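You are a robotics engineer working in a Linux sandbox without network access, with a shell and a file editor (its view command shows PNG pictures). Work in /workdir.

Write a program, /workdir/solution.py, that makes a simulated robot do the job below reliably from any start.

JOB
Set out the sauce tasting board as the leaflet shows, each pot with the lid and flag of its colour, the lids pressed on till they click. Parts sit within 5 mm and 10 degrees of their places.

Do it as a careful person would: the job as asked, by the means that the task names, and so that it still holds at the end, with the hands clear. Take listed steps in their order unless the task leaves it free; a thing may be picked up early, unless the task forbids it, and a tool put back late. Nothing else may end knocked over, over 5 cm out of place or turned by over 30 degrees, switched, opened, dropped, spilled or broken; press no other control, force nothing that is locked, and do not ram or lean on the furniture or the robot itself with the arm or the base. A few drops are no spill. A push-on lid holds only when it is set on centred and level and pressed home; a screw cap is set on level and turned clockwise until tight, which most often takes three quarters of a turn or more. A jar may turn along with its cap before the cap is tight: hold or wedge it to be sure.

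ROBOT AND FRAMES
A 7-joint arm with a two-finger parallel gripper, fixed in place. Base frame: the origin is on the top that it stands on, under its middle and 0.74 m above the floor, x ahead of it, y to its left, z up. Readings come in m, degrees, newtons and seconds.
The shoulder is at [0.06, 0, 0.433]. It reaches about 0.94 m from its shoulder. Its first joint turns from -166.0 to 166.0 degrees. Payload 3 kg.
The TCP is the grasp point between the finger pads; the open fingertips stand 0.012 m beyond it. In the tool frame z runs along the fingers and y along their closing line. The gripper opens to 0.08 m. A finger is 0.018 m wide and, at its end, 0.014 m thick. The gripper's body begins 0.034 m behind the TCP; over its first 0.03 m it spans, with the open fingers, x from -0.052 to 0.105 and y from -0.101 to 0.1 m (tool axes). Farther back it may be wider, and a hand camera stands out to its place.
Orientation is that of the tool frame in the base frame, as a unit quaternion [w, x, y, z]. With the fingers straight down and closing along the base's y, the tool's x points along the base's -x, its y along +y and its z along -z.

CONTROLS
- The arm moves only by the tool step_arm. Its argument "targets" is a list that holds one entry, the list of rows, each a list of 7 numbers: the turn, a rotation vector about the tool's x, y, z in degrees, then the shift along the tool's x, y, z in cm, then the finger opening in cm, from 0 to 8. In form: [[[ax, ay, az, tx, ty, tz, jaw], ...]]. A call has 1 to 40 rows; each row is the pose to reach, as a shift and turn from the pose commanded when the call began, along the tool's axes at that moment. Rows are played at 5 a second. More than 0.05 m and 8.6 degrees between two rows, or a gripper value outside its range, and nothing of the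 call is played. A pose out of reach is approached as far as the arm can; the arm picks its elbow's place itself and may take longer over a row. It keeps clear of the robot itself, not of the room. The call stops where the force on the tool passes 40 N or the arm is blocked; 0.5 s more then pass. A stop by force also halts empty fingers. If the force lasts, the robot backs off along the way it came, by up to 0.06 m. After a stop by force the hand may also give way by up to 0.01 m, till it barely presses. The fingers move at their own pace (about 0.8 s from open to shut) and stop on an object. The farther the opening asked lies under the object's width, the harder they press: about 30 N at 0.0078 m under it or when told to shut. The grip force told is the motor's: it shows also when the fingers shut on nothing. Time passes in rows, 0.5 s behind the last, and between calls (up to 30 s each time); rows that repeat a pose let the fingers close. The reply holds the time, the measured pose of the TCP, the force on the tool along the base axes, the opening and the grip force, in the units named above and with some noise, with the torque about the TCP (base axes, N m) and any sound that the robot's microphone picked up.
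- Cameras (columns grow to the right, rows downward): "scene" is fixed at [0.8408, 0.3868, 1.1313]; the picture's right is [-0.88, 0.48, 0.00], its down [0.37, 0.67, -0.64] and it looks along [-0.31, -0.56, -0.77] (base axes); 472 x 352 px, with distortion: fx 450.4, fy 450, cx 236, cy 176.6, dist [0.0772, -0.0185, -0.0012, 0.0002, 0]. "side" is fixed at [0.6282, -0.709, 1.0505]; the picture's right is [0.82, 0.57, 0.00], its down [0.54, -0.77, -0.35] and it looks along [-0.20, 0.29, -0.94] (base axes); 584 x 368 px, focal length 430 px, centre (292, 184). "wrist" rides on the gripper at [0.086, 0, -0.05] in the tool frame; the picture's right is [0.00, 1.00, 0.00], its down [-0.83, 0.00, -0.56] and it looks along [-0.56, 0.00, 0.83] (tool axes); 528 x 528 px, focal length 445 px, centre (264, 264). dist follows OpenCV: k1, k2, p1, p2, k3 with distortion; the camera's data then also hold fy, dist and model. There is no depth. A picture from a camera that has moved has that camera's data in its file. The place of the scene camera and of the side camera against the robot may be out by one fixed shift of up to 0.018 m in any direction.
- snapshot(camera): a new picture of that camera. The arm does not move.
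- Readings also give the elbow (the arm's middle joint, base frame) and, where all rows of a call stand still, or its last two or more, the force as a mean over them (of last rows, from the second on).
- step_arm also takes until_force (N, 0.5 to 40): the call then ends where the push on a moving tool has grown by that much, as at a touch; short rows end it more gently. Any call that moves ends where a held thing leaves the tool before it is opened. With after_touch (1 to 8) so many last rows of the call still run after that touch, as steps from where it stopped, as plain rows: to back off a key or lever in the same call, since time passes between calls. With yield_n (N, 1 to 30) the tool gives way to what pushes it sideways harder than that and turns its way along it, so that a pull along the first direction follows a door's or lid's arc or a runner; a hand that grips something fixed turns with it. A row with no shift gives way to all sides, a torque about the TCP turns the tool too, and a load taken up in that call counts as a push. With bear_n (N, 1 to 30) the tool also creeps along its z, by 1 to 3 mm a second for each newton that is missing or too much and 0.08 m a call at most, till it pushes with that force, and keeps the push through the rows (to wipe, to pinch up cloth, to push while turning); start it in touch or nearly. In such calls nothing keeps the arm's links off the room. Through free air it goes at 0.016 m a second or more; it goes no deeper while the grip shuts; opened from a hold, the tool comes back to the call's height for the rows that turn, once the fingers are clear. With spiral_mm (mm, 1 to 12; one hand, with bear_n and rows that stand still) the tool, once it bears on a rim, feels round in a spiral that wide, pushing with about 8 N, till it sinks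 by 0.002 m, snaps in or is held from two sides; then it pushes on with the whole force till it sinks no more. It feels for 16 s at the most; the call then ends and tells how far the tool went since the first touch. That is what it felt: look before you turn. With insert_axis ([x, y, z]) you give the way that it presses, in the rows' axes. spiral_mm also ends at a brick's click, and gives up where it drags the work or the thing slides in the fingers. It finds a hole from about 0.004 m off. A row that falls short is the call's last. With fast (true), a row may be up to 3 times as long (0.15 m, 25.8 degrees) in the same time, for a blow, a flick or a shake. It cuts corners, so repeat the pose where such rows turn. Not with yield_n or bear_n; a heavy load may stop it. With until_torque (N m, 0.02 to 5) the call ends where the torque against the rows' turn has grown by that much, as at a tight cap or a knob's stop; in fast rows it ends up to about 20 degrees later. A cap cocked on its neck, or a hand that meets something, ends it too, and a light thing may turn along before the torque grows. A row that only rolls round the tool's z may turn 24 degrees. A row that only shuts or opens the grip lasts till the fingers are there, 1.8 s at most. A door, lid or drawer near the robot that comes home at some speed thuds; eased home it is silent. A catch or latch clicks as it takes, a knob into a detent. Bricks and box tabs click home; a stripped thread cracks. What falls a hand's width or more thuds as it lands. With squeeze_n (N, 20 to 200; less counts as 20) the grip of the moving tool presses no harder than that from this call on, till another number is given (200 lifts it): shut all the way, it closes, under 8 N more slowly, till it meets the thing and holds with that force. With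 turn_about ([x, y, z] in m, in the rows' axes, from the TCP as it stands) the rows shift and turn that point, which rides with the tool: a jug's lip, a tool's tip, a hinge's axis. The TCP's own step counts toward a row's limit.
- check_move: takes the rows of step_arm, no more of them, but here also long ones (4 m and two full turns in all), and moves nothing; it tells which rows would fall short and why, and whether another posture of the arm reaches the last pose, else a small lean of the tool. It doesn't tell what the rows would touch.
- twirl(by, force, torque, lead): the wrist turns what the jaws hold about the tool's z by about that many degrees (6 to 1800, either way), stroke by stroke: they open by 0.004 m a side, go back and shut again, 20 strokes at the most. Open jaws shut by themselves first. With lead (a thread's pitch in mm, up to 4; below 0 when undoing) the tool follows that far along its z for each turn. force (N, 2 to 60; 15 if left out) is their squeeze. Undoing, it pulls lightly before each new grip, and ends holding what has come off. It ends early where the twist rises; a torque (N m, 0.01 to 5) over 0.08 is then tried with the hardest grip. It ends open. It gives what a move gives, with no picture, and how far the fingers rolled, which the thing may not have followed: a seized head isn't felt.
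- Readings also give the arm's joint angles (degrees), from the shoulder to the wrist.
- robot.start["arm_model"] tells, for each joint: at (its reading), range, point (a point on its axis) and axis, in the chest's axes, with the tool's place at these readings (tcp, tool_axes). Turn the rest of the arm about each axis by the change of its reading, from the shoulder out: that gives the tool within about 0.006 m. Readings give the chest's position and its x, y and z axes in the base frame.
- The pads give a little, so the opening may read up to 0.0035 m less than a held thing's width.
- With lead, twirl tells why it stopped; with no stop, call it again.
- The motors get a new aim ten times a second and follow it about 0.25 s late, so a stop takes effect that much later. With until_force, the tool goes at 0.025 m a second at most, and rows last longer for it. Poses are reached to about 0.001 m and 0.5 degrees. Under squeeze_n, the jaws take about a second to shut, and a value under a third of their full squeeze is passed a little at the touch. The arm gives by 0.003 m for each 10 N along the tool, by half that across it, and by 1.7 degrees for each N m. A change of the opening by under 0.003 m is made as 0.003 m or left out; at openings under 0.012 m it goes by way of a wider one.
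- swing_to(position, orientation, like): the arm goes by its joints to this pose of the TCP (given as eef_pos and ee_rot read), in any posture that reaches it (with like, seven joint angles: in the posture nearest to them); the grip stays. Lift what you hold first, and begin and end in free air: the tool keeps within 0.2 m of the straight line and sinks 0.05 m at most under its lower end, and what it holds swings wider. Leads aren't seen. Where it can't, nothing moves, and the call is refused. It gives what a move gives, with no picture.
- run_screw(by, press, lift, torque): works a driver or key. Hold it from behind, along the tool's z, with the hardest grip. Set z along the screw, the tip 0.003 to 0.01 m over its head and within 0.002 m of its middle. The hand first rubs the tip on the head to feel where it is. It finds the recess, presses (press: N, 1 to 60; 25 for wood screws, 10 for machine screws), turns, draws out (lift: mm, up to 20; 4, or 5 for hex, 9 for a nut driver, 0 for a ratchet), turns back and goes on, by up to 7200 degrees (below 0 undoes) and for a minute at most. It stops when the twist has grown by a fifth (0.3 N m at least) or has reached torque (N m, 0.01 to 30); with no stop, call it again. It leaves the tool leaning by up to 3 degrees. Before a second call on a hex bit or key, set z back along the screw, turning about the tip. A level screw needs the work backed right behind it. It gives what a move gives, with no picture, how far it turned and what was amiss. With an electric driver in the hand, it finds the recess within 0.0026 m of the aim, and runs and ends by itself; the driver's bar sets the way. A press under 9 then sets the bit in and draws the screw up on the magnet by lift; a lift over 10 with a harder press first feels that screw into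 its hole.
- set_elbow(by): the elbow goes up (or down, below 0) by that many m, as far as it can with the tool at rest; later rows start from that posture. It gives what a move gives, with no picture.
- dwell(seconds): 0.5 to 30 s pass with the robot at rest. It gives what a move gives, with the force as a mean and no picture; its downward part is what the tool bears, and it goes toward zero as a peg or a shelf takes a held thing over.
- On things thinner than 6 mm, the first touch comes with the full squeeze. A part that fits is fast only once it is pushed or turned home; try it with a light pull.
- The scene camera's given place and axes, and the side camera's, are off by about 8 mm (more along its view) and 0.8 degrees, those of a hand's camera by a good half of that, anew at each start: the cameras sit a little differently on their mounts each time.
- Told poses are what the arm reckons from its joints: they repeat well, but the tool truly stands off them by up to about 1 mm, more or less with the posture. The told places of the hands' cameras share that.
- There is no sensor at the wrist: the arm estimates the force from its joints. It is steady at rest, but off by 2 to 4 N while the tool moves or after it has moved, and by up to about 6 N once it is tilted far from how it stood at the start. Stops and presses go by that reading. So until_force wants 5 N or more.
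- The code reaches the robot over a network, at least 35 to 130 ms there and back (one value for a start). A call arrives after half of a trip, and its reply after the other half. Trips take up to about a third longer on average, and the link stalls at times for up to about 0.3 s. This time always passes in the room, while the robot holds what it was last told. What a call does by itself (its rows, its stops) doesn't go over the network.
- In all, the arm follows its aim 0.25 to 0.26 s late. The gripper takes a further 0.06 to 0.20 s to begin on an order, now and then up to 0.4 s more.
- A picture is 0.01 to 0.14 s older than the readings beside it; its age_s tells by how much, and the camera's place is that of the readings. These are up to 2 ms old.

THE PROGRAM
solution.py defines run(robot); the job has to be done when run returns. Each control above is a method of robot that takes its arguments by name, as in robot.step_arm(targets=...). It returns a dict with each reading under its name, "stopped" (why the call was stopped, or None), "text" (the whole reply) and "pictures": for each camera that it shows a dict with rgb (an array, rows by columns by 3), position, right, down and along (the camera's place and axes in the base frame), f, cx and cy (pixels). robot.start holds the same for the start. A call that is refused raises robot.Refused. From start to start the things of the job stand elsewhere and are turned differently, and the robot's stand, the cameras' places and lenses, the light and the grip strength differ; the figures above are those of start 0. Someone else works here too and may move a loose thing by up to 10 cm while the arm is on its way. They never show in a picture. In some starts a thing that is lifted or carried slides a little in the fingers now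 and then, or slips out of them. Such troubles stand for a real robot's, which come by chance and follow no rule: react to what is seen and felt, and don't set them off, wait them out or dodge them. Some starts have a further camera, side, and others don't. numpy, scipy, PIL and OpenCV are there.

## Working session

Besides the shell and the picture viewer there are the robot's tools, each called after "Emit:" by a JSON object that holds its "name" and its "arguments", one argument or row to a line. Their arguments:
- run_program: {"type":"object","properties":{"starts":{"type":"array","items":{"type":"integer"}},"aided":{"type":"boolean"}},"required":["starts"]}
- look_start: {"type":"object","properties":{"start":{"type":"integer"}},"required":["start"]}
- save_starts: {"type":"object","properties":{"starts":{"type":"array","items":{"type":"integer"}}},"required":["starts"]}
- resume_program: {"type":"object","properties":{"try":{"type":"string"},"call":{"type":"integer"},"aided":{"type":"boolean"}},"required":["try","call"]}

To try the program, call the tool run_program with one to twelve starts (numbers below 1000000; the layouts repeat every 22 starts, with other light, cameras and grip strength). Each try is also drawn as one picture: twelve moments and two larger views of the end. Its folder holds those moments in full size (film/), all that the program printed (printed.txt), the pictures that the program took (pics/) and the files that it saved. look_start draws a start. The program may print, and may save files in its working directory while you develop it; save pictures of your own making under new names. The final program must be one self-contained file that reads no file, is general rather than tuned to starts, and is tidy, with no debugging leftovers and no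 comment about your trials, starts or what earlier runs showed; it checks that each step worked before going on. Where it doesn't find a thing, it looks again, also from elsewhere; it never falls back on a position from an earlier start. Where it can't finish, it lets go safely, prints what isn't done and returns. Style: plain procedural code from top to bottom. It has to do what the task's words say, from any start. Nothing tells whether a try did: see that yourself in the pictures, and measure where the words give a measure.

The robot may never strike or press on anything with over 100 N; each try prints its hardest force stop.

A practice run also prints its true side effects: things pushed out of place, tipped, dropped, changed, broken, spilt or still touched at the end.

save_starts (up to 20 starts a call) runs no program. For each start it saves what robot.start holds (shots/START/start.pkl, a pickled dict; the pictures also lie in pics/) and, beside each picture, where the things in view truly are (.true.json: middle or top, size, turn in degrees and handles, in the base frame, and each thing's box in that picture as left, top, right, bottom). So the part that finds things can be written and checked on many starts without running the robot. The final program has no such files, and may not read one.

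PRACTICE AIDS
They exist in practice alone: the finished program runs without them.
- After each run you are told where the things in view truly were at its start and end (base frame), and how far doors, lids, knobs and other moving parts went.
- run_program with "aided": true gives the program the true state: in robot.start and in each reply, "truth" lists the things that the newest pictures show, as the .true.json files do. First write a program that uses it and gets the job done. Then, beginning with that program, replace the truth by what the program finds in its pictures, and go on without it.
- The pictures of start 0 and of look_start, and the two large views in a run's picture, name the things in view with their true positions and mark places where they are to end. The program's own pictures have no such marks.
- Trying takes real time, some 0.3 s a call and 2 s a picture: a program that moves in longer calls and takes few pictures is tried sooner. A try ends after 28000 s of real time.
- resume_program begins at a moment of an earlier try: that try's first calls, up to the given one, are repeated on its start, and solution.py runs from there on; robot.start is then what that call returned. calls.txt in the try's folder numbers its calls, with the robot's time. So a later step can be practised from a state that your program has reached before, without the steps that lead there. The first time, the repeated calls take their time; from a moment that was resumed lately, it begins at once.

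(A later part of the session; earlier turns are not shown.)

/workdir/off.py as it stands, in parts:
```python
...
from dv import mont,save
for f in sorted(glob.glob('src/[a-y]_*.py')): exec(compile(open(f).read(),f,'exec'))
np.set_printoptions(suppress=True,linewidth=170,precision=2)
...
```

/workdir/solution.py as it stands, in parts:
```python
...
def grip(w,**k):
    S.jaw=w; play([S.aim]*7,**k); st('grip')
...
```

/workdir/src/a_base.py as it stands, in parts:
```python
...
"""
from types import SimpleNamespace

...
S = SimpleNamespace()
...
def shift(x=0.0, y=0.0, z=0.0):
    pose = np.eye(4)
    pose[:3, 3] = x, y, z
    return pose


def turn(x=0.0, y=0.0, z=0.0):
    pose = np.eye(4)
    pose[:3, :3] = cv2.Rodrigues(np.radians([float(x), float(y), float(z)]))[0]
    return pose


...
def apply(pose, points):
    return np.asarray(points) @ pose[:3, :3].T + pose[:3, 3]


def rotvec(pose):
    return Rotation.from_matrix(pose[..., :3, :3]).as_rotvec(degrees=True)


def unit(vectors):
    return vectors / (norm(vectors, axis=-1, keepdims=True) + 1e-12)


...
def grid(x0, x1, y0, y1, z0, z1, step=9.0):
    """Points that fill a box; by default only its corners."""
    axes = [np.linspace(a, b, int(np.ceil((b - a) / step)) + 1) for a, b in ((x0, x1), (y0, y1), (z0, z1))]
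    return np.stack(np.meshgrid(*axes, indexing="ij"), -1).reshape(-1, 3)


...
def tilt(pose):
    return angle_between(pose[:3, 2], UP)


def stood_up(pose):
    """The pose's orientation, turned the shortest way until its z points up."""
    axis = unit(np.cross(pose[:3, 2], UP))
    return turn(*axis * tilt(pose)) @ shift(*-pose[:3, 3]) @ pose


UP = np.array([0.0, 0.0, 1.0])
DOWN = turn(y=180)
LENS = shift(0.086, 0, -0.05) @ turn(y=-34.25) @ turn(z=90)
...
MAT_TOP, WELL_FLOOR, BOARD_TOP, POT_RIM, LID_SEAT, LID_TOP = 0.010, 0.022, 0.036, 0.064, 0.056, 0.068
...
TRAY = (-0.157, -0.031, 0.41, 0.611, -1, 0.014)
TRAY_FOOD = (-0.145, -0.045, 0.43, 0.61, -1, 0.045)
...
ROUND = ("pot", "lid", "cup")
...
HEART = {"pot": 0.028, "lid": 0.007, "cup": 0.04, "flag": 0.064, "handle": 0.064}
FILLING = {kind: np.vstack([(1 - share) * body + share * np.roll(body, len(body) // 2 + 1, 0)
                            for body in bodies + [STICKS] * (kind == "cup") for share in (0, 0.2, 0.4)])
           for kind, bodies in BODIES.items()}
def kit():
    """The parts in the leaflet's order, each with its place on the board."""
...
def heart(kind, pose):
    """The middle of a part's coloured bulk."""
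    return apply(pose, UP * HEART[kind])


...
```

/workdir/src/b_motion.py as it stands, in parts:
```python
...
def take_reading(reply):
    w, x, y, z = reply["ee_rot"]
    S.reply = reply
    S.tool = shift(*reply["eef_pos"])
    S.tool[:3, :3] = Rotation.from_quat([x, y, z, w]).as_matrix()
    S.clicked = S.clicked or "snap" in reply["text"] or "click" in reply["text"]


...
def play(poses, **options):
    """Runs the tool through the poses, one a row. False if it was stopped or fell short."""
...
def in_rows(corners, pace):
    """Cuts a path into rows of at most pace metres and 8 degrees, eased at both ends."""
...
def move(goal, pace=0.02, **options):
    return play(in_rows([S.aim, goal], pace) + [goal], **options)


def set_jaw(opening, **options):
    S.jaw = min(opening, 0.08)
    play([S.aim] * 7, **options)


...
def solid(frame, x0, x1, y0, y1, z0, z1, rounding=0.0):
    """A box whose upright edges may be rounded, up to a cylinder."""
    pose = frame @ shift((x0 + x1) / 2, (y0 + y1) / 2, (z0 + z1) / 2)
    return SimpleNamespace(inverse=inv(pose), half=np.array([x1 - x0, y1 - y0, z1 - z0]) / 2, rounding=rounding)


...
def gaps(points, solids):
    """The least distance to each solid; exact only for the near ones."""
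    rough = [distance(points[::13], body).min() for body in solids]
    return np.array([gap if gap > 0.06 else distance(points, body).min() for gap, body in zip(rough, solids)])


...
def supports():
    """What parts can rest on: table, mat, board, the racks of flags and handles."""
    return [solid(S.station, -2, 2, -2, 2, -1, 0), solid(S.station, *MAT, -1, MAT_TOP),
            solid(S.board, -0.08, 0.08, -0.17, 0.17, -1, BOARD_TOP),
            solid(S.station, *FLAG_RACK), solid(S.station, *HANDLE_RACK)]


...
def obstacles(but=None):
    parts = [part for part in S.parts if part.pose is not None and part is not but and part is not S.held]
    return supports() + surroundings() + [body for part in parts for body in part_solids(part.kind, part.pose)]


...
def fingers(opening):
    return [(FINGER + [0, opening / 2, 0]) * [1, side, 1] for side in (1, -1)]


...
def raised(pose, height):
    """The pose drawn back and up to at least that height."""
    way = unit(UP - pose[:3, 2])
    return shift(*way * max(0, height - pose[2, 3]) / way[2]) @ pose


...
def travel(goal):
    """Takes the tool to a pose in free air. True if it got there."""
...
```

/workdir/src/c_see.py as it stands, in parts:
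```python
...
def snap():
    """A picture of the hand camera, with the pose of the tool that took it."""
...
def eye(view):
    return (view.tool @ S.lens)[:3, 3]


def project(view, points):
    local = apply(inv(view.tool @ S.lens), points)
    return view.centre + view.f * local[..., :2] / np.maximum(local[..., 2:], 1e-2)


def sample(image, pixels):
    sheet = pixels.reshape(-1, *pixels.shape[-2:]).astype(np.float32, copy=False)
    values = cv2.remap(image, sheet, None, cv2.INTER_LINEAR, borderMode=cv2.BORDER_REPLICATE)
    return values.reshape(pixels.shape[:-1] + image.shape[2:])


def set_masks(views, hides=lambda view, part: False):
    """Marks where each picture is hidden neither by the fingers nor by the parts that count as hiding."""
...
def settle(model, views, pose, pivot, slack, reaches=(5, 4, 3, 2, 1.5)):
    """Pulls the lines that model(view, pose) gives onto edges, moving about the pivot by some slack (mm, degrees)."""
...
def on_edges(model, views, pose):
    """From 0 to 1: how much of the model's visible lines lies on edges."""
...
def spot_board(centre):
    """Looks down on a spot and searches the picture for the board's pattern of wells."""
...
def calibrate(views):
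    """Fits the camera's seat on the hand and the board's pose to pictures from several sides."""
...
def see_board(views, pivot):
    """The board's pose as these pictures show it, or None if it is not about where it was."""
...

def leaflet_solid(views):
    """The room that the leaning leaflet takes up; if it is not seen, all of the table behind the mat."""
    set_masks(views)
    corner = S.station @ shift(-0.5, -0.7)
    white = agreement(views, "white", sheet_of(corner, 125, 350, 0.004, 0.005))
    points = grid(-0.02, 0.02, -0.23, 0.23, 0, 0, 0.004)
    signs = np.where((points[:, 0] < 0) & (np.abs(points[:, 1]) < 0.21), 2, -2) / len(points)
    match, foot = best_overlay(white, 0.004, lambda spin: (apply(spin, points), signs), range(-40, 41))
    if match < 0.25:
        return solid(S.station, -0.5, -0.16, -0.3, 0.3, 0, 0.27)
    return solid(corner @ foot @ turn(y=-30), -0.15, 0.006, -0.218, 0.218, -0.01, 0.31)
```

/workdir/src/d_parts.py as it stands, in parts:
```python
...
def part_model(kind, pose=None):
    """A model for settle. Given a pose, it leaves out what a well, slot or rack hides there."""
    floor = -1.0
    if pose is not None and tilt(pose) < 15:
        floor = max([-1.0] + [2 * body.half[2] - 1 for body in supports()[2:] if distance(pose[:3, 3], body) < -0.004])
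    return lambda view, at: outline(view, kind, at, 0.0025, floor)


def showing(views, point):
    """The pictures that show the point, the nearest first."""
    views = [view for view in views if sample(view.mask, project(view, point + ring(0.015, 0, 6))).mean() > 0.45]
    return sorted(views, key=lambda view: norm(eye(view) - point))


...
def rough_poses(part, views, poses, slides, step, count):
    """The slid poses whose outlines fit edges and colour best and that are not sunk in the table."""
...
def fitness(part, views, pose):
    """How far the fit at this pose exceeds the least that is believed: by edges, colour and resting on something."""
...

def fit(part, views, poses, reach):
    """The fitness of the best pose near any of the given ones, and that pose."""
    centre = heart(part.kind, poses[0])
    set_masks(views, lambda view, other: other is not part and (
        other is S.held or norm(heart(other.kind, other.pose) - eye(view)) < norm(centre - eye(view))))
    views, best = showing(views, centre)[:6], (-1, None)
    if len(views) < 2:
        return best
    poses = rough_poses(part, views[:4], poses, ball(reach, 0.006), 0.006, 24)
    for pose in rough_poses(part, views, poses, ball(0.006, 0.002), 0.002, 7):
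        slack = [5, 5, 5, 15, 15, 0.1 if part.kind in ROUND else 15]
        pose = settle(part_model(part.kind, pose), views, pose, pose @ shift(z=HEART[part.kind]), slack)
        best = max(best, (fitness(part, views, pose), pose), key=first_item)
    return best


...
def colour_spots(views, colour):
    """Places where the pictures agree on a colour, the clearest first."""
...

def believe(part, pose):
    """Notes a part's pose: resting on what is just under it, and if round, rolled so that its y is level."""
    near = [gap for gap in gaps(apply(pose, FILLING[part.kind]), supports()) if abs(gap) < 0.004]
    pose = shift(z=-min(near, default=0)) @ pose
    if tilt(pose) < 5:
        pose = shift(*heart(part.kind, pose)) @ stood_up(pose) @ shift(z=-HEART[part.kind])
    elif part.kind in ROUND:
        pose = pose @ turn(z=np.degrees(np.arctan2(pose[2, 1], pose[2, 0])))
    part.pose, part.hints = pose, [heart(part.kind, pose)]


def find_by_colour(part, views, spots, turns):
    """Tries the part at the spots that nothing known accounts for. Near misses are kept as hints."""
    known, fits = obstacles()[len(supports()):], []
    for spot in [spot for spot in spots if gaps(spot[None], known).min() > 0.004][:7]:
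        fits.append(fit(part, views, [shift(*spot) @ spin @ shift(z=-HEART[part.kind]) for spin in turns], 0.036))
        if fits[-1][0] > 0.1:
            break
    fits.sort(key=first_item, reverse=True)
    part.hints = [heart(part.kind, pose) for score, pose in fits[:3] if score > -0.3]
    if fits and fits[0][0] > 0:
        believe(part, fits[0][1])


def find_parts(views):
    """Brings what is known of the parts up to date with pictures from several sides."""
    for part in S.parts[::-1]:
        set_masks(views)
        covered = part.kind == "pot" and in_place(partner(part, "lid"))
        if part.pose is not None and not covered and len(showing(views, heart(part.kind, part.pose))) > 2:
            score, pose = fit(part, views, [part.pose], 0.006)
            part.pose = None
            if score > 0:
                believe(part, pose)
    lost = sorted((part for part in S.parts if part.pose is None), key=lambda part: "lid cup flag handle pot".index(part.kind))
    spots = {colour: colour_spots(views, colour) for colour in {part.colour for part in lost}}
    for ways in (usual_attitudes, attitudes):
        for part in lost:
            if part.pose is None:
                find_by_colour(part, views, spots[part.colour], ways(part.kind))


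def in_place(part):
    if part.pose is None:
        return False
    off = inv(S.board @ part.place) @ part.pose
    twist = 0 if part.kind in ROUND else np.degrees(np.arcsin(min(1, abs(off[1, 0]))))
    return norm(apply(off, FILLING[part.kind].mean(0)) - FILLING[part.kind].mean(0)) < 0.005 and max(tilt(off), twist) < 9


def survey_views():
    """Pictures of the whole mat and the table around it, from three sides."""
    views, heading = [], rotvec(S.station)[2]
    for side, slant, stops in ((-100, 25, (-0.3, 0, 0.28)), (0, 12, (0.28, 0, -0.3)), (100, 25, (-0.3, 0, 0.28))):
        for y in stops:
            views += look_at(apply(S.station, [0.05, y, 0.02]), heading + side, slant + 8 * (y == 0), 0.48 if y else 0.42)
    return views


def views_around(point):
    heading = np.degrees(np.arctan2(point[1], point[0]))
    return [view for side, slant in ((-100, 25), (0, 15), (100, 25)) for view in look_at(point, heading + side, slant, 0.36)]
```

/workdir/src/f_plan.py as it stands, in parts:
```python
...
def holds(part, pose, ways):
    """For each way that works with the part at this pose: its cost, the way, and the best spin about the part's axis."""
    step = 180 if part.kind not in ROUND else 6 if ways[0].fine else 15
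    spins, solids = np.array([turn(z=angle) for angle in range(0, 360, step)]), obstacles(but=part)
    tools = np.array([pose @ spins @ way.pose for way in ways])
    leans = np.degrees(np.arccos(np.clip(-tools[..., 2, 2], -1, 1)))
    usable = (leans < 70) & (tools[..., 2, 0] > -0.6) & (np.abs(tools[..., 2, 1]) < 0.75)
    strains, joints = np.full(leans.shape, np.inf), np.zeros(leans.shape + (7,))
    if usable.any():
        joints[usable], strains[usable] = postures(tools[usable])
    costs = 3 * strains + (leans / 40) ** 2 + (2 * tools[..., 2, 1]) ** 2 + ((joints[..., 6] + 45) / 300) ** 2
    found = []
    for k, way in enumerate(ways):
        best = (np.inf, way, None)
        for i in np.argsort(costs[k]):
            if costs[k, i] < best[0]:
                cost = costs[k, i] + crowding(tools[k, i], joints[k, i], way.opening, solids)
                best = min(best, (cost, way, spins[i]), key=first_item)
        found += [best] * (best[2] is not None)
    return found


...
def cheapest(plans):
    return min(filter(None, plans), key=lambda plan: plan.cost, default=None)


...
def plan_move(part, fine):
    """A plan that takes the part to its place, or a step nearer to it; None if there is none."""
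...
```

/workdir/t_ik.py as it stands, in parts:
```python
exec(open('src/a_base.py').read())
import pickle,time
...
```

```bash
cd /workdir && python3 - <<'E'
p='src/d_parts.py'; s=open(p).read()
a=s.index('def believe'); b=s.index('def find_by_colour')
s=s[:a]+'''def believe(part, pose):
    """Notes a part's pose: upright if nearly so, and resting on what is just under it."""
    if tilt(pose) < 4:
        pose = shift(*heart(part.kind, pose)) @ stood_up(pose) @ shift(z=-HEART[part.kind])
    near = [gap for gap in gaps(apply(pose, FILLING[part.kind]), supports()) if abs(gap) < 0.004]
    part.pose = shift(z=-min(near, default=0)) @ pose
    part.hints = [heart(part.kind, part.pose)]


'''+s[b:]
a=s.index('def find_parts'); b=s.index('def in_place')
s=s[:a]+'''def find_parts(views):
    """Brings what is known of the parts up to date with pictures from several sides."""
    spots = {}
    for ways in (usual_attitudes, attitudes):
        for part in sorted(S.parts, key=lambda part: "lid cup flag handle pot".index(part.kind)):
            set_masks(views)
            shown = part.pose is not None and len(showing(views, heart(part.kind, part.pose))) > 2
            if ways is usual_attitudes and shown and not covered(part):
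                score, pose = fit(part, views, [part.pose], 0.006)
                if score > 0:
                    believe(part, pose)
                elif pose is not None:
                    part.pose = None
            if part.pose is None:
                if part.colour not in spots:
                    spots[part.colour] = colour_spots(views, part.colour)
                find_by_colour(part, views, spots[part.colour], ways(part.kind))


def covered(part):
    lids = [other.pose for other in S.parts if other.kind == "lid" and other.pose is not None]
    return part.kind == "pot" and any(norm(heart("lid", pose) - heart("pot", part.pose)) < 0.032 for pose in lids)


def confirm(part):
    """Takes one close picture. If the part is about where it is believed to be, that is refined; else it counts as lost."""
    views, centre = [snap()], heart(part.kind, part.pose)
    mask_all_before(part, centre, views)
    poses = [part.pose] + rough_poses(part, views, [part.pose], grid(-0.007, 0.007, -0.007, 0.007, 0, 0, 0.001), 0.001, 1)
    slack = [2, 2, 0.5, 2, 2, 0.1 if part.kind in ROUND and tilt(part.pose) < 45 else 2]
    poses = [settle(part_model(part.kind, pose), views, pose, shift(*centre), slack) for pose in poses]
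    score, pose = max(((fitness(part, views, pose), pose) for pose in poses), key=first_item)
    part.pose = None
    if score > -0.1:
        believe(part, pose)
    return part.pose is not None


def see_held(view):
    """Fits how the held part sits in the fingers, in which it may have slid or swung."""
    part, tool = S.held, view.tool
    pose, model = tool @ inv(S.grip), part_model(part.kind)
    ray = unit(heart(part.kind, pose) - eye(view))
    swung = [shift(*ray * depth) @ tool @ turn(y=angle) @ inv(S.grip)
             for depth in np.arange(-0.012, 0.013, 0.002) for angle in range(-24, 25, 4)]
    slides = np.arange(-0.012, 0.013, 0.001)[:, None] * np.cross(ray, tool[:3, 1])
    pivot = tool @ turn(y=np.degrees(np.arctan2(S.grip[2, 0], S.grip[2, 2])))
    slack = [1.5, 0.7, 1.5, 4 if part.kind == "handle" else 0.7, 2, 0.3]
    set_masks([view])
    poses = [settle(model, [view], start, pivot, slack, (9, 7, 5, 3, 2))
             for start in [pose] + rough_poses(part, [view], swung, slides, 0.001, 3)]
    match, pose = max(((on_edges(model, [view], pose) - 0.04 * (k > 0), pose) for k, pose in enumerate(poses)), key=first_item)
    S.dbg = match, [round(float(on_edges(model, [view], pose)), 2) for pose in poses]
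    if match > 0.25:
        S.grip = inv(pose) @ tool


'''+s[b:]
s=s.replace('''def fit(part, views, poses, reach):''','''def mask_all_before(part, centre, views):
    set_masks(views, lambda view, other: other is not part and (
        other is S.held or norm(heart(other.kind, other.pose) - eye(view)) < norm(centre - eye(view))))


def fit(part, views, poses, reach):''')
s=s.replace('''    set_masks(views, lambda view, other: other is not part and (
        other is S.held or norm(heart(other.kind, other.pose) - eye(view)) < norm(centre - eye(view))))
    views, best''','''    mask_all_before(part, centre, views)
    views, best''')
open(p,'w').write(s)
p='src/f_plan.py'; s=open(p).read()
s=s.replace('''    step = 180 if part.kind not in ROUND else 6 if ways[0].fine else 15
    spins, solids = np.array([turn(z=angle) for angle in range(0, 360, step)]), obstacles(but=part)
''','''    level = np.degrees(np.arctan2(pose[2, 1], pose[2, 0]))
    angles = level + np.arange(0, 360, 6 if ways[0].fine else 15) if part.kind in ROUND else (0, 180)
    spins, solids = np.array([turn(z=angle) for angle in angles]), obstacles(but=part)
''')
open(p,'w').write(s)
p='src/b_motion.py'; s=open(p).read()
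s=s.replace('''    S.clicked = S.clicked or "snap" in reply["text"] or "click" in reply["text"]''','''    S.clicked = S.clicked or bool(re.search(r"heard.*(snap|click)", reply["text"]))''')
open(p,'w').write(s)
p='src/a_base.py'; s=open(p).read()
s=s.replace('from types import','import re\nfrom types import')
open(p,'w').write(s)
p='src/c_see.py'; s=open(p).read()
s=s.replace('''def leaflet_solid(views):''','''def mat_grey(views):
    """The colour that the grey mat has in these pictures."""
    points = apply(S.station, grid(0.09, 0.14, -0.37, 0.37, MAT_TOP, MAT_TOP, 0.01))
    seen = np.vstack([sample(np.dstack([view.rgb, view.mask]), project(view, points)) for view in views])
    return np.median(seen[seen[:, 3] > 0.9, :3], axis=0)


def leaflet_solid(views):''')
open(p,'w').write(s)
E
cat > src/g_job.py <<'E'
# ---------------------------------------------------------------- picking and putting

SQUEEZE = {"pot": 20, "lid": 30, "cup": 20, "flag": 40, "handle": 60}
PRESS = {"pot": 8, "lid": 28, "cup": 8, "flag": 8, "handle": 26}


def holding(width):
    return width / 2 < S.reply["width"] < width + 0.005 and "left the tool" not in S.reply["text"]


def let_go(opening):
    """Opens the fingers where they are and draws them back."""
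    S.held, S.aim = None, S.tool
    set_jaw(opening)
    move(S.aim @ shift(z=-0.06), 0.015)


def lose(part):
    """Notes that the part has left the fingers somewhere here."""
    part.pose, part.hints = None, [S.tool[:3, 3] * [1, 1, 0] + BOARD_TOP * UP]
    let_go(max(S.reply["width"] + 0.01, 0.015))


def pick(plan):
    """Takes the part up. False if it was not there or did not stay in the fingers."""
    part, S.jaw = plan.part, plan.way.opening
    if not travel(part.pose @ plan.grip @ shift(z=-0.06)) or not confirm(part):
        return False
    goal = part.pose @ plan.grip
    play(in_rows([S.aim, goal @ shift(z=-0.04), goal], 0.005) + [goal], until_force=9)
    if norm(S.tool[:3, 3] - goal[:3, 3]) > 0.004:
        lose(part)
        return False
    set_jaw(0, squeeze_n=SQUEEZE[part.kind])
    S.held, S.grip = part, plan.grip
    if not holding(plan.way.width) or not move(shift(z=0.05) @ S.aim, 0.01) and not holding(plan.way.width):
        lose(part)
    return S.held is part


def follow_board(pose):
    """Notes the board's pose, if it was seen; what is set out on it goes along."""
    if pose is not None:
        for part in list(filter(in_place, S.parts)):
            part.pose = pose @ inv(S.board) @ part.pose
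        S.board = pose


def home_in(goal):
    """Moves to the pose and takes out what the arm is left short of it."""
    move(goal, 0.01)
    for _ in range(3):
        left = goal[:3, 3] - S.tool[:3, 3]
        if 0.00025 < norm(left[:2]) < 0.003:
            play([shift(*0.8 * left) @ S.aim] * 2)


def insert(plan):
    """Lines the held part up with its place by eye and pushes it home. True if it went in."""
    part, place = plan.part, inv(S.board) @ plan.target
    depth = POT_RIM - LID_SEAT if part.kind == "lid" else BOARD_TOP - WELL_FLOOR

    def over(height):
        return shift(z=depth + height) @ S.board @ place @ S.grip

    def sunk():
        return over(0)[2, 3] - S.tool[2, 3]

    def look():
        view = snap()
        see_held(view)
        follow_board(see_board([view], S.board @ part.place))

    if not travel(over(0.03)):
        return False
    look()
    move(over(0.005), 0.01)
    for _ in range(5):
        if not holding(plan.way.width):
            return False
        look()
        home_in(over(0.003))
        S.clicked = False
        move(shift(z=-depth - 0.008) @ S.aim, 0.002, until_force=8)
        if sunk() > depth / 2:
            move(shift(z=-0.016) @ S.aim, 0.002, until_force=PRESS[part.kind])
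            part.pressed = S.clicked
            return True
        move(shift(z=0.005) @ S.aim)
    return False


def press_lid(lid):
    """Presses on the middle of a lid that lies on its pot until it clicks."""
    way = SimpleNamespace(pose=shift(z=0.028) @ DOWN, opening=0, fine=False)
    for _, _, spin in holds(lid, lid.pose, [way]):
        S.jaw, S.clicked = 0, False
        if travel(lid.pose @ spin @ way.pose @ shift(z=-0.04)):
            move(lid.pose @ spin @ way.pose)
            move(S.aim @ shift(z=0.025), 0.002, until_force=32)
            lid.pressed = S.clicked
            let_go(0.015)
            confirm(lid)


def set_down(plan):
    """Lowers the held part until it touches."""
    if travel(shift(z=0.04) @ plan.target @ S.grip):
        see_held(snap())
        move(shift(z=0.008) @ plan.target @ S.grip, 0.01)
        move(shift(z=-0.016) @ S.aim, 0.002, until_force=6)


def carry_out(plan):
    part = plan.part
    if not pick(plan):
        return
    if plan.final:
        insert(plan)
    else:
        set_down(plan)
    if holding(plan.way.width):
        believe(part, S.tool @ inv(S.grip))
        let_go(plan.way.opening)
        confirm(part)
    else:
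        lose(part)


# ---------------------------------------------------------------- the job

def find_station():
    """Finds the board, then from several sides the camera's true seat, the leaflet and the parts."""
    fixed = [picture for name, picture in S.robot.start["pictures"].items() if name != "wrist"]
    aims = [picture["position"] - picture["along"] * picture["position"][2] / picture["along"][2] for picture in fixed]
    for centre in aims + [apply(turn(z=bearing), [0.45, 0, 0]) for bearing in (-60, -20, 20, 60)]:
        match, pose = spot_board(centre)
        if match > 0.45:
            S.board = S.station = pose
            views = survey_views()
            if calibrate(views):
                S.station = shift(z=-S.board[2, 3]) @ S.board
                S.grey = mat_grey(views)
                S.beside = [solid(S.station, *TRAY), solid(S.station, *TRAY_FOOD), leaflet_solid(views)]
                find_parts(views)
                return True
            S.lens = LENS
    return False


def look_over(views):
    if views:
        follow_board(see_board(views, S.board))
        find_parts(views)


def search(part):
    """Looks where the part may be, then over the whole table, then closely at what that hints at."""
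    for everywhere in (False, True):
        if everywhere and part.pose is None:
            look_over(survey_views())
        for hint in part.hints:
            if part.pose is None:
                look_over(views_around(hint))


def done(part):
    return in_place(part) and (part.kind != "lid" or part.pressed)


def do_step(kind):
    """Sets out all parts of a kind, the easiest first."""
    for _ in range(16):
        for part in S.parts:
            if part.kind == kind:
                search(part)
        todo = [part for part in S.parts if part.kind == kind and part.pose is not None and not done(part)]
        if not todo:
            return
        if any(map(in_place, todo)):
            press_lid(next(filter(in_place, todo)))
            continue
        plan = (cheapest(plan_move(part, False) for part in todo) or cheapest(plan_move(part, True) for part in todo)
                or cheapest(map(plan_clearing, todo)))
        if not plan:
            return
        carry_out(plan)


def run(robot):
    S.robot, S.parts, S.held, S.jaw, S.clicked = robot, kit(), None, 0.08, False
    S.lens, S.board, S.station, S.beside = LENS, np.eye(4), np.eye(4), []
    take_reading(robot.start)
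    S.aim = S.tool
    move(raised(S.aim, 0.4), 0.04)
    if not find_station():
        print("Not done: the board was not found, so nothing is set out.")
        return
    for kind in ("pot", "lid", "flag", "cup", "handle"):
        do_step(kind)
    look_over(survey_views())
    left = [f"{part.colour} {part.kind}" for part in S.parts if not done(part)]
    print("Not done: " + ", ".join(left) if left else "The board is set out.")
E
cat > src/z_dev.py <<'E'


# ================= development logging (not part of the final program)
import pickle, copy, traceback, time
_L = SimpleNamespace(t=0, n=0, snaps=[], truth=[], f=None, depth=0)
_NAMES={'maple':'yellow','ginger':'orange','chilli':'red','herb':'green','celery':'green','carrot':'orange','board':'black'}
_MID={'pot':.021,'lid':.006,'cup':.0452,'flag':.04,'handle':.0355}
def _log(*a):
    _L.f.write(f'{_L.t:6.1f} #{_L.n} '+' '*_L.depth+' '.join(map(str,a))+'\n'); _L.f.flush()
def _v(x,k=1000,d=1): return '['+' '.join(f'{k*a:.{d}f}' for a in x)+']'
def _nm(p): return p.colour+'_'+p.kind+(('+' if p.place[1,3]>0 else '-') if p.kind=='handle' else '')
def _err(p,pose):
    if pose is None: return 'LOST'
    m=apply(pose,UP*_MID[p.kind]); s=f'at {_v(m,1000,0)} tilt {tilt(pose):.0f}'
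    T=[t for t in _L.truth if t['name'].split()[-1]==p.kind and _NAMES.get(t['name'].split()[0],t['name'].split()[0])==p.colour and 'centre' in t]
    if not T: return s
    t=min(T,key=lambda t:norm(t['centre']-m)); return s+f" err {_v(m-t['centre'])} ttilt {t['tilt']}"
class _R:
    def __init__(s,r): s.r=r; s.start=r.start; s.Refused=r.Refused
    def __getattr__(s,name):
        def call(**k):
            _L.n+=1
            try: r=getattr(s.r,name)(**k)
            except Exception as e: _log('!!REFUSED',name,e); raise
            _L.t=r.get('t',_L.t)
            if name=='snapshot':
                _L.truth=r.get('truth',[]); p=r['pictures']['wrist']
                _L.snaps.append(dict(n=_L.n,pic={a:b for a,b in p.items() if a!='rgb'},truth=_L.truth,state=copy.deepcopy({a:b for a,b in vars(S).items() if a!='robot'})))
            elif name=='check_move':
                if 'fall short' in r['text']: _log('check:',r['text'][:300].replace('\n','|'))
            else:
                extra=[l for l in r['text'].split('\n') if 'heard' in l or 'out of reach' in l]; o={a:b for a,b in k.items() if a not in('targets','position','orientation','like')}
                _log('.',name[:5],len(k['targets'][0]) if 'targets' in k else '',o or '',_v(r['eef_pos']),'F',_v(r['contact_force'],1,0),f"w{r['width']*1000:.1f}",'q',_v(r['joint angles'],1,0),('!' if not o else '')+'STOP '+r['stopped'][:150] if r['stopped'] else '',[e[:150] for e in extra] or '')
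                if 'spiral_mm' in k: _log('   ',r['text'][:400].replace('\n','|'))
            return r
        return call
def _wrap(name,before=None,after=None):
    f=globals()[name]
    def g(*a,**k):
        c=before(*a,**k) if before else None
        _L.depth+=1
        try: r=f(*a,**k)
        finally: _L.depth-=1
        if after: after(r,c,*a,**k)
        return r
    globals()[name]=g
def _d(a,b): d=inv(a)@b; return _v(d[:3,3])+_v(rotvec(d),1)
_wrap('spot_board',None,lambda r,c,*a:_log('spot_board',round(r[0],2)))
_wrap('calibrate',None,lambda r,c,*a:_log('calibrate',r,'lens',_d(LENS,S.lens),'board',_d(np.eye(4),S.board)))
_wrap('see_board',None,lambda r,c,v,pv:_log('see_board','!NONE' if r is None else _d(pv,r@inv(S.board)@pv)+' total '+_d(S.station,r)+f' {on_edges(board_model,v,r):.2f}'))
_wrap('see_held',lambda v,*a:S.grip,lambda r,c,v,*a:_log('see_held',_d(np.eye(4),inv(S.grip)@c),S.dbg[1],_err(S.held,v.tool@inv(S.grip))))
def _fa(r,c,p,*a): _L.fs=max(getattr(_L,'fs',-9),r)
_wrap('fitness',None,_fa)
def _cb(p): _L.fs=-9; return p.pose
_wrap('confirm',_cb,lambda r,c,p:_log('confirm' if r else '!confirm',_nm(p),f'{_L.fs:.2f}',_err(p,p.pose),'moved '+_v(heart(p.kind,p.pose)-heart(p.kind,c)) if r else 'was '+_err(p,c),'inplace'*int(in_place(p))))
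_wrap('fit',None,lambda r,c,p,v,ps,re:r[1] is not None and _log('. fit',_nm(p),len(ps),f'{r[0]:.2f}',_err(p,r[1])))
_wrap('find_parts',None,lambda r,c,v:_log('find_parts',len(v),'lost:',[_nm(p) for p in S.parts if p.pose is None]))
_wrap('carry_out',lambda p:_log('== PLAN',_nm(p.part),'final' if p.final else 'PARK',f'cost {p.cost:.1f} lean {180-tilt(p.part.pose@p.grip):.0f},{180-tilt(p.target@p.grip):.0f}','FINE'*p.way.fine),None)
_wrap('insert',None,lambda r,c,p:_log('insert' if r else '!insert',r,'click'*S.clicked))
for _n in ('lose','press_lid'): _wrap(_n,lambda p,n=_n:_log('!'+n,_nm(p)))
_wrap('swing',lambda g:_log('swing'))
_wrap('travel',None,lambda r,c,g:r or _log('!travel failed'))
_run=run
def run(robot):
    _L.f=open('log.txt','w'); t0=time.time()
    try: _run(_R(robot))
    except Exception: _log('!!EXC',traceback.format_exc()); print(traceback.format_exc()[-600:])
    finally:
        _log('END',[_nm(p) for p in S.parts if not done(p)],f'real {time.time()-t0:.0f}s pics {len(_L.snaps)}')
        pickle.dump(dict(start={k:v for k,v in robot.start.items() if k!='pictures'},snaps=_L.snaps),open('snaps.pkl','wb'))
E
cat > build.py <<'E'
import sys,glob,re
dev=len(sys.argv)<2
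parts=[open(f).read().strip('\n') for f in sorted(glob.glob('src/[a-y]_*.py'))]
s='\n\n\n'.join(parts)+'\n'
if dev: s+=open('src/z_dev.py').read()
else: s=re.sub(r'.*S\.dbg.*\n','',s)
open('solution.py','w').write(s); compile(s,'solution.py','exec'); print(len(s.split('\n')),'lines')
E
python3 build.py; python3 -c "import solution"; python3 -m pyflakes solution.py 2>&1 | head
```

```text
1281 lines
python3.13: No module named pyflakes
```

Emit:
{"name": "run_program", "arguments": {
  "starts": [2,5,6],
  "aided": true
}}

```text
start 2: the program ran to its end; ended at 1363 s after 768 calls; force stops 0; side effects: none; picture: runs/011_start2/film.png
truly, at the start (base frame, m): maple sauce pot middle [0.45, -0.722, 0.031], turned -170.0 degrees; yellow flag middle [0.44, -0.326, 0.05], turned 90.0 degrees; ginger sauce pot middle [0.319, -0.687, 0.031], turned 35.0 degrees; orange flag middle [0.44, -0.462, 0.05], turned 90.0 degrees; chilli sauce pot middle [0.504, -0.574, 0.027], turned -112.0 degrees; red flag middle [0.44, -0.258, 0.05], turned 90.0 degrees; herb sauce pot middle [0.156, -0.638, 0.027], turned -173.0 degrees; green flag middle [0.44, -0.394, 0.05], turned 90.0 degrees; celery cup middle [0.24, -0.597, 0.055], turned 90.0 degrees; carrot cup middle [0.208, -0.722, 0.055], turned -131.0 degrees; board handle middle [0.238, -0.12, 0.046], turned 90.0 degrees; board handle middle [0.238, -0.04, 0.046], turned 90.0 degrees; yellow pot lid middle [0.355, -0.123, 0.016], turned 90.0 degrees; orange pot lid middle [0.471, -0.165, 0.016], turned 145.0 degrees; red pot lid middle [0.355, -0.033, 0.016], turned 90.0 degrees; green pot lid middle [0.445, -0.001, 0.016], turned 147.0 degrees
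truly, at the end (base frame, m): maple sauce pot middle [0.316, -0.468, 0.043], turned 9.0 degrees; yellow flag middle [0.269, -0.468, 0.062], turned -90.0 degrees; ginger sauce pot middle [0.317, -0.396, 0.043], turned 41.0 degrees; orange flag middle [0.44, -0.462, 0.05], turned 90.0 degrees; chilli sauce pot middle [0.316, -0.324, 0.043], turned 146.0 degrees; red flag middle [0.269, -0.324, 0.062], turned -90.0 degrees; herb sauce pot middle [0.317, -0.252, 0.043], turned -112.0 degrees; green flag middle [0.267, -0.252, 0.062], turned 90.0 degrees; celery cup middle [0.226, -0.432, 0.067], turned 127.0 degrees; carrot cup middle [0.227, -0.288, 0.067], turned -93.0 degrees; board handle middle [0.275, -0.205, 0.058], turned 90.0 degrees; board handle middle [0.279, -0.539, 0.035], turned -90.0 degrees; yellow pot lid middle [0.317, -0.469, 0.063], turned -16.0 degrees; orange pot lid middle [0.317, -0.396, 0.063], turned 82.0 degrees; red pot lid middle [0.316, -0.324, 0.063], turned -150.0 degrees; green pot lid middle [0.317, -0.252, 0.062], turned 67.0 degrees
Not done: yellow pot, orange pot, red pot, yellow lid, orange lid, red lid, orange flag, black handle

start 5: the program ran to its end; ended at 1475 s after 901 calls; force stops 0; side effects: none; picture: runs/011_start5/film.png
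truly, at the start (base frame, m): maple sauce pot middle [0.486, -0.728, 0.031], turned 82.0 degrees; yellow flag middle [0.44, -0.326, 0.05], turned 90.0 degrees; ginger sauce pot middle [0.485, -0.568, 0.031], turned 146.0 degrees; orange flag middle [0.44, -0.462, 0.05], turned 90.0 degrees; chilli sauce pot middle [0.489, -0.273, 0.031], turned 175.0 degrees; red flag middle [0.44, -0.258, 0.05], turned 90.0 degrees; herb sauce pot middle [0.395, -0.499, 0.031], turned -2.0 degrees; green flag middle [0.44, -0.394, 0.05], turned 90.0 degrees; celery cup middle [0.334, -0.591, 0.055], turned -46.0 degrees; carrot cup middle [0.26, -0.708, 0.055], turned -35.0 degrees; board handle middle [0.238, -0.12, 0.046], turned 90.0 degrees; board handle middle [0.238, -0.04, 0.046], turned 90.0 degrees; yellow pot lid middle [0.355, -0.123, 0.016], turned 90.0 degrees; orange pot lid middle [0.457, -0.182, 0.016], turned -119.0 degrees; red pot lid middle [0.31, 0.031, 0.013], turned 30.0 degrees; green pot lid middle [0.493, 0.007, 0.012], turned -74.0 degrees
truly, at the end (base frame, m): maple sauce pot middle [0.317, -0.469, 0.043], turned -158.0 degrees; yellow flag middle [0.44, -0.326, 0.05], turned 90.0 degrees; ginger sauce pot middle [0.317, -0.396, 0.043], turned 135.0 degrees; orange flag middle [0.269, -0.396, 0.062], turned 90.0 degrees; chilli sauce pot middle [0.316, -0.325, 0.043], turned 145.0 degrees; red flag middle [0.269, -0.324, 0.062], turned -90.0 degrees; herb sauce pot middle [0.316, -0.252, 0.043], turned 58.0 degrees; green flag middle [0.44, -0.394, 0.05], turned 90.0 degrees; celery cup middle [0.227, -0.433, 0.067], turned -16.0 degrees; carrot cup middle [0.227, -0.288, 0.067], turned -56.0 degrees; board handle middle [0.275, -0.518, 0.058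], turned 90.0 degrees; board handle middle [0.274, -0.204, 0.058], turned 90.0 degrees; yellow pot lid middle [0.317, -0.468, 0.063], turned -158.0 degrees; orange pot lid middle [0.316, -0.396, 0.063], turned 34.0 degrees; red pot lid middle [0.317, -0.325, 0.063], turned -31.0 degrees; green pot lid middle [0.316, -0.252, 0.063], turned -68.0 degrees
Not done: yellow pot, orange pot, red pot, green pot, yellow lid, orange lid, red lid, green lid, yellow flag, green flag

start 6: the program ran to its end; ended at 1187 s after 701 calls; force stops 0; side effects: none; picture: runs/011_start6/film.png
truly, at the start (base frame, m): maple sauce pot middle [0.508, -0.691, 0.026], turned -39.0 degrees; yellow flag middle [0.44, -0.326, 0.05], turned 90.0 degrees; ginger sauce pot middle [0.152, -0.672, 0.026], turned -3.0 degrees; orange flag middle [0.44, -0.462, 0.05], turned 90.0 degrees; chilli sauce pot middle [0.504, -0.509, 0.027], turned 64.0 degrees; red flag middle [0.44, -0.258, 0.05], turned 90.0 degrees; herb sauce pot middle [0.405, -0.586, 0.031], turned -100.0 degrees; green flag middle [0.44, -0.394, 0.05], turned 90.0 degrees; celery cup middle [0.197, -0.582, 0.055], turned -175.0 degrees; carrot cup middle [0.284, -0.735, 0.055], turned -69.0 degrees; board handle middle [0.238, -0.12, 0.046], turned 90.0 degrees; board handle middle [0.238, -0.04, 0.046], turned 90.0 degrees; yellow pot lid middle [0.349, -0.131, 0.016], turned 176.0 degrees; orange pot lid middle [0.504, -0.357, 0.013], turned -54.0 degrees; red pot lid middle [0.359, -0.046, 0.016], turned 178.0 degrees; green pot lid middle [0.477, -0.029, 0.016], turned -128.0 degrees
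truly, at the end (base frame, m): maple sauce pot middle [0.317, -0.468, 0.043], turned 87.0 degrees; yellow flag middle [0.267, -0.469, 0.062], turned -90.0 degrees; ginger sauce pot middle [0.317, -0.396, 0.043], turned -31.0 degrees; orange flag middle [0.267, -0.396, 0.062], turned 90.0 degrees; chilli sauce pot middle [0.317, -0.324, 0.043], turned 4.0 degrees; red flag middle [0.269, -0.324, 0.062], turned -90.0 degrees; herb sauce pot middle [0.318, -0.252, 0.043], turned -121.0 degrees; green flag middle [0.269, -0.252, 0.062], turned 90.0 degrees; celery cup middle [0.227, -0.432, 0.067], turned -179.0 degrees; carrot cup middle [0.227, -0.288, 0.067], turned -61.0 degrees; board handle middle [0.275, -0.516, 0.058], turned 90.0 degrees; board handle middle [0.276, -0.204, 0.058], turned 90.0 degrees; yellow pot lid middle [0.317, -0.468, 0.062], turned 88.0 degrees; orange pot lid middle [0.319, -0.397, 0.066], turned 104.0 degrees; red pot lid middle [0.317, -0.324, 0.062], turned 34.0 degrees; green pot lid middle [0.318, -0.252, 0.062], turned -121.0 degrees
Not done: orange pot, green pot, orange lid
```

```bash
cd /workdir; grep -v ' \. ' runs/011_start2/log.txt | cut -c1-190 | head -90; tail -1 runs/011_start2/log.txt
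```

```text
   4.7 #4 spot_board 0.76
  34.0 #31 calibrate True lens [3.5 5.2 -3.2][0.0 -0.2 0.1] board [275.4 -359.8 -0.2][0.0 0.0 0.0]
  34.0 #31 find_parts 9 lost: []
  34.0 #31 == PLAN orange_pot final cost 0.0 lean 0,0 
  55.3 #34  !confirm orange_pot -0.48 LOST was at [320 -687 31] tilt 0 err [-74.2 -9.0 0.0] ttilt 0 
  69.0 #43 see_board [0.2 -0.5 0.8][0.0 -0.0 0.0] total [0.2 -0.5 0.6][0.0 -0.0 0.0] 0.84
  69.0 #43 find_parts 3 lost: []
  69.0 #43 == PLAN orange_pot final cost 0.0 lean 0,0 
  77.2 #46  confirm orange_pot 0.26 at [407 -676 31] tilt 0 err [0.2 0.2 0.0] ttilt 0 moved [0.1 0.7 0.0] 
  89.7 #52   see_held [-0.4 0.3 -1.6][-0.2 -0.4 -0.0] [0.7, 0.54, 0.53, 0.66] at [317 -396 89] tilt 1 err [1.3 -0.2 1.0] ttilt 0
  89.7 #52   see_board [-0.1 0.3 0.1][-0.0 0.0 -0.1] total [0.1 -0.2 0.7][-0.0 -0.0 -0.0] 0.84
  91.7 #54   see_held [0.1 0.0 -0.1][0.1 -0.0 -0.0] [0.71, 0.71, 0.72, 0.6] at [317 -396 62] tilt 0 err [1.1 0.7 0.5] ttilt 1
  91.7 #54   see_board [0.3 0.2 -0.1][-0.0 -0.0 0.0] total [0.4 0.0 0.5][-0.0 -0.0 -0.0] 0.74
 100.5 #60  insert True 
 104.5 #63  confirm orange_pot 0.27 at [317 -396 44] tilt 0 err [0.2 -0.1 1.2] ttilt 0 moved [-0.4 -0.4 0.3] inplace
 104.5 #63 == PLAN red_pot final cost 0.4 lean 13,12 
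 110.6 #66  confirm red_pot 0.12 at [505 -574 27] tilt 23 err [0.5 0.2 0.2] ttilt 24 moved [0.1 0.5 -0.1] 
 124.2 #72   see_held [-0.4 0.2 0.2][-0.1 0.4 0.0] [0.67, 0.67, 0.67, 0.67] at [319 -323 88] tilt 0 err [0.7 -0.8 0.8] ttilt 1
 124.2 #72   see_board [-0.3 -0.5 0.2][0.0 -0.0 -0.1] total [0.0 -0.4 0.7][-0.0 -0.0 -0.1] 0.80
 126.1 #74   see_held [0.1 -0.0 -0.1][0.0 -0.0 -0.0] [0.63, 0.63, 0.63, 0.63] at [318 -323 63] tilt 0 err [1.0 -0.3 0.9] ttilt 0
 126.1 #74   see_board [0.2 0.2 -0.2][0.1 -0.0 -0.0] total [0.3 -0.2 0.5][0.1 -0.0 -0.1] 0.78
 134.8 #80  insert True 
 138.9 #83  confirm red_pot 0.29 at [318 -323 44] tilt 0 err [0.8 0.8 1.2] ttilt 0 moved [0.2 1.0 0.2] inplace
 138.9 #83 == PLAN yellow_pot final cost 0.9 lean 24,24 
 147.9 #87  confirm yellow_pot 0.33 at [450 -722 31] tilt 0 err [-0.1 0.1 0.0] ttilt 0 moved [-0.3 0.3 0.0] 
 156.4 #91    check: would fall short: row 17, 18 (row 17: joint 5, 6 at its end (1 is at the shoulder); short by 0.003 m and 83.0 degrees; another posture of the arm reaches the last pose)
 156.4 #91    swing
 165.4 #95   see_held [-1.4 0.4 -1.8][-0.1 0.7 -0.0] [0.69, 0.79, 0.48, 0.54] at [318 -470 88] tilt 1 err [0.2 -0.1 1.6] ttilt 0
 165.4 #95   see_board [0.0 -0.3 0.2][-0.0 -0.0 0.1] total [0.1 -0.6 0.7][0.1 -0.0 0.0] 0.79
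 167.4 #97   see_held [0.2 0.0 -0.1][0.0 0.3 -0.0] [0.8, 0.51, 0.8, 0.8] at [318 -468 62] tilt 1 err [1.4 -0.3 1.4] ttilt 1
 167.4 #97   see_board [0.2 -0.2 0.1][0.0 0.0 -0.0] total [0.3 -0.8 0.8][0.1 -0.0 0.0] 0.74
 176.3 #103  insert True 
 180.2 #106  confirm yellow_pot 0.42 at [317 -469 45] tilt 0 err [0.2 -0.1 1.8] ttilt 0 moved [-0.3 0.0 0.1] inplace
 180.2 #106 == PLAN green_pot final cost 1.7 lean 6,24 
 186.3 #109  confirm green_pot 0.24 at [156 -638 27] tilt 25 err [-0.2 -0.1 0.4] ttilt 24 moved [-1.3 -0.4 -0.0] 
 200.6 #115   see_held [-1.6 0.4 -0.4][0.0 -1.0 -0.0] [0.56, 0.56, 0.56, 0.56] at [317 -254 90] tilt 1 err [-0.5 -1.2 0.9] ttilt 1
 200.6 #115   see_board [-0.1 0.5 -0.4][-0.0 -0.0 0.0] total [0.2 -0.3 0.4][0.1 -0.0 0.0] 0.78
 202.5 #117   see_held [0.5 -0.0 -0.3][0.1 0.0 -0.0] [0.53, 0.35, 0.53, 0.53] at [317 -251 63] tilt 0 err [0.4 -0.1 0.4] ttilt 0
 202.5 #117   see_board [0.0 0.1 0.0][0.0 -0.0 -0.0] total [0.2 -0.1 0.4][0.1 -0.0 -0.0] 0.66
 211.3 #123  insert True 
 215.4 #126  confirm green_pot 0.25 at [318 -251 44] tilt 0 err [1.4 0.1 0.9] ttilt 0 moved [0.8 0.8 0.0] inplace
 215.4 #126 == PLAN orange_lid final cost 0.0 lean 0,0 
 222.7 #129  confirm orange_lid 0.12 at [471 -165 16] tilt 0 err [0.2 0.3 0.0] ttilt 0 moved [-0.4 0.0 -0.0] 
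 235.0 #135   see_held [1.7 0.4 -1.3][-0.2 0.9 0.0] [0.74, 0.74, 0.74, 0.74] at [317 -395 101] tilt 1 err [-0.4 0.7 2.2] ttilt 0
 235.0 #135   see_board [-0.1 -0.4 0.2][-0.0 -0.0 -0.0] total [0.2 -0.5 0.6][0.1 -0.0 -0.0] 0.70
 237.0 #137   see_held [0.1 0.0 -0.1][-0.1 0.0 -0.0] [0.77, 0.77, 0.77, 0.77] at [318 -396 75] tilt 0 err [-1.0 1.6 1.8] ttilt 1
 237.0 #137   see_board [0.0 0.5 0.2][-0.0 0.0 0.1] total [0.1 -0.1 0.8][0.1 -0.0 0.1] 0.60
 244.3 #144   see_held [-0.4 -0.1 0.0][0.3 7.0 -0.0] [0.64, 0.75, 0.75, 0.75] at [318 -396 75] tilt 7 err [-0.3 1.2 2.2] ttilt 6
 244.3 #144   see_board [0.1 0.1 -0.2][-0.0 0.0 -0.1] total [0.2 0.0 0.6][0.1 -0.0 0.0] 0.61
 251.7 #151   see_held [-0.8 0.1 0.4][0.5 5.9 -0.1] [0.59, 0.71, 0.72, 0.71] at [317 -396 75] tilt 6 err [-0.7 1.0 1.6] ttilt 5
 251.7 #151   see_board [-0.1 -0.0 0.2][-0.0 0.0 0.0] total [0.1 -0.0 0.8][0.1 -0.0 0.1] 0.62
 259.2 #158   see_held [0.6 0.3 -1.6][0.3 12.8 -0.1] [0.21, 0.58, 0.55, 0.57] at [316 -394 76] tilt 13 err [-2.1 3.7 3.3] ttilt 11
 259.2 #158   see_board [-0.1 -0.1 -0.2][-0.0 0.0 0.0] total [-0.0 -0.1 0.6][0.1 -0.0 0.1] 0.61
 266.9 #165   see_held [-6.0 -0.3 5.0][0.7 9.9 -0.3] [0.42, 0.72, 0.69, 0.72] at [323 -401 73] tilt 10 err [1.7 -1.0 0.9] ttilt 10
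 266.9 #165   see_board [-0.0 -0.0 0.1][-0.0 0.0 -0.0] total [-0.0 -0.2 0.7][0.1 -0.0 0.1] 0.60
 271.0 #168  !insert False 
 275.2 #171  !confirm orange_lid -0.40 LOST was at [322 -401 74] tilt 9 err [2.5 -1.8 7.8] ttilt 12 
 275.2 #172  check: would fall short: row 3, 4, 5, 6, 7, 8, 9, 10, 11, 12, 13, 14 (row 3: joint 6, 7 at its end (1 is at the shoulder); short by 0.008 m and 6.0 degrees; another posture of t
 275.2 #172  swing
 291.9 #182 see_board [0.3 -0.1 -0.4][-0.0 0.0 -0.1] total [0.3 -0.3 0.2][0.0 -0.0 -0.0] 0.85
 291.9 #182 find_parts 3 lost: ['orange_pot', 'orange_lid']
 338.9 #209 see_board [-0.1 0.1 -0.4][-0.0 -0.0 -0.0] total [0.2 -0.2 -0.1][-0.0 -0.0 -0.0] 0.80
 338.9 #209 find_parts 9 lost: ['orange_lid']
 338.9 #209 == PLAN green_lid final cost 0.0 lean 0,0 
 372.9 #212  confirm green_lid 0.09 at [445 -1 16] tilt 0 err [0.1 0.5 0.0] ttilt 0 moved [-0.6 0.4 0.0] 
 385.9 #218   see_held [2.4 0.4 -0.7][-0.0 1.3 -0.0] [0.71, 0.71, 0.71, 0.71] at [315 -250 100] tilt 1 err [-0.7 1.0 2.0] ttilt 0
 385.9 #218   see_board [0.0 0.2 0.9][-0.0 0.0 0.0] total [0.2 0.0 0.8][-0.0 0.0 -0.0] 0.78
 387.9 #220   see_held [0.1 0.0 -0.2][-0.1 -0.1 -0.0] [0.74, 0.74, 0.75, 0.75] at [317 -252 76] tilt 0 err [-0.9 1.1 1.6] ttilt 1
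 387.9 #220   see_board [0.1 -0.1 -0.1][-0.0 0.0 -0.0] total [0.3 -0.1 0.7][-0.0 0.0 -0.0] 0.76
 394.8 #227   see_held [-0.0 0.0 0.0][-0.0 0.2 -0.0] [0.75, 0.75, 0.75, 0.75] at [317 -252 76] tilt 0 err [-1.3 1.1 1.5] ttilt 1
 394.8 #227   see_board [-0.4 -0.0 -0.2][-0.0 0.0 0.0] total [-0.1 -0.1 0.5][-0.0 0.0 -0.0] 0.76
 401.8 #234   see_held [0.0 -0.0 -0.1][-0.0 0.5 -0.0] [0.75, 0.75, 0.75, 0.51] at [318 -251 76] tilt 1 err [-0.4 1.5 1.7] ttilt 0
 401.8 #234   see_board [0.3 0.1 0.3][-0.0 0.0 -0.0] total [0.2 -0.0 0.8][-0.0 0.1 -0.0] 0.76
 410.5 #240  insert True click
 414.9 #243  confirm green_lid 0.09 at [316 -252 64] tilt 0 err [-0.7 0.3 1.8] ttilt 0 moved [-0.3 -0.3 -0.4] inplace
 425.8 #252  swing
 446.5 #271 see_board [0.1 -0.1 -0.8][-0.0 -0.0 0.0] total [0.2 -0.2 -0.0][-0.1 0.0 -0.0] 0.85
 446.5 #271 find_parts 9 lost: ['orange_lid']
 446.5 #271 == PLAN yellow_lid final cost 0.6 lean 12,12 
 481.4 #274  confirm yellow_lid 0.14 at [355 -123 16] tilt 0 err [0.5 -0.0 0.0] ttilt 0 moved [-0.2 -0.3 0.0] 
 495.1 #280   see_held [0.2 0.6 -0.9][-0.0 0.6 -0.0] [0.71, 0.71, 0.71, 0.71] at [317 -469 101] tilt 1 err [-0.2 -1.9 2.3] ttilt 0
 495.1 #280   see_board [-0.6 -0.3 0.5][-0.0 -0.1 -0.0] total [-0.3 -0.5 0.4][-0.1 -0.0 -0.0] 0.80
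 497.1 #282   see_held [0.2 0.0 -0.1][0.0 -0.0 -0.0] [0.71, 0.71, 0.72, 0.71] at [316 -469 76] tilt 0 err [-0.7 -2.8 2.1] ttilt 0
 497.1 #282   see_board [-0.1 0.0 0.1][-0.0 -0.0 0.0] total [-0.4 -0.5 0.5][-0.1 -0.0 0.0] 0.73
 502.2 #287   see_held [-0.0 -0.0 -0.0][-0.0 0.3 -0.0] [0.71, 0.71, 0.71, 0.71] at [317 -467 77] tilt 1 err [-0.3 -2.1 2.8] ttilt 0
 502.2 #287   see_board [-0.0 -0.1 0.3][0.0 -0.0 -0.0] total [-0.4 -0.5 0.8][-0.1 -0.1 -0.0] 0.73
 509.7 #294   see_held [-0.3 -0.0 -0.1][-0.2 2.8 0.1] [0.67, 0.53, 0.52, 0.66] at [317 -468 76] tilt 3 err [0.2 -2.4 2.1] ttilt 2
 509.7 #294   see_board [0.2 0.0 -0.2][0.0 -0.0 0.0] total [-0.2 -0.5 0.6][-0.1 -0.1 0.0] 0.74
 517.0 #301   see_held [-0.1 -0.0 0.1][0.0 0.3 -0.0] [0.68, 0.67, 0.68, 0.67] at [317 -468 77] tilt 0 err [-0.3 -2.2 1.7] ttilt 0
 517.0 #301   see_board [0.0 -0.1 0.0][0.0 -0.0 -0.0] total [-0.1 -0.6 0.6][-0.1 -0.1 -0.0] 0.75
1363.0 #768 END ['yellow_pot', 'orange_pot', 'red_pot', 'yellow_lid', 'orange_lid', 'red_lid', 'orange_flag', 'black_handle-'] real 1422s pics 185
```

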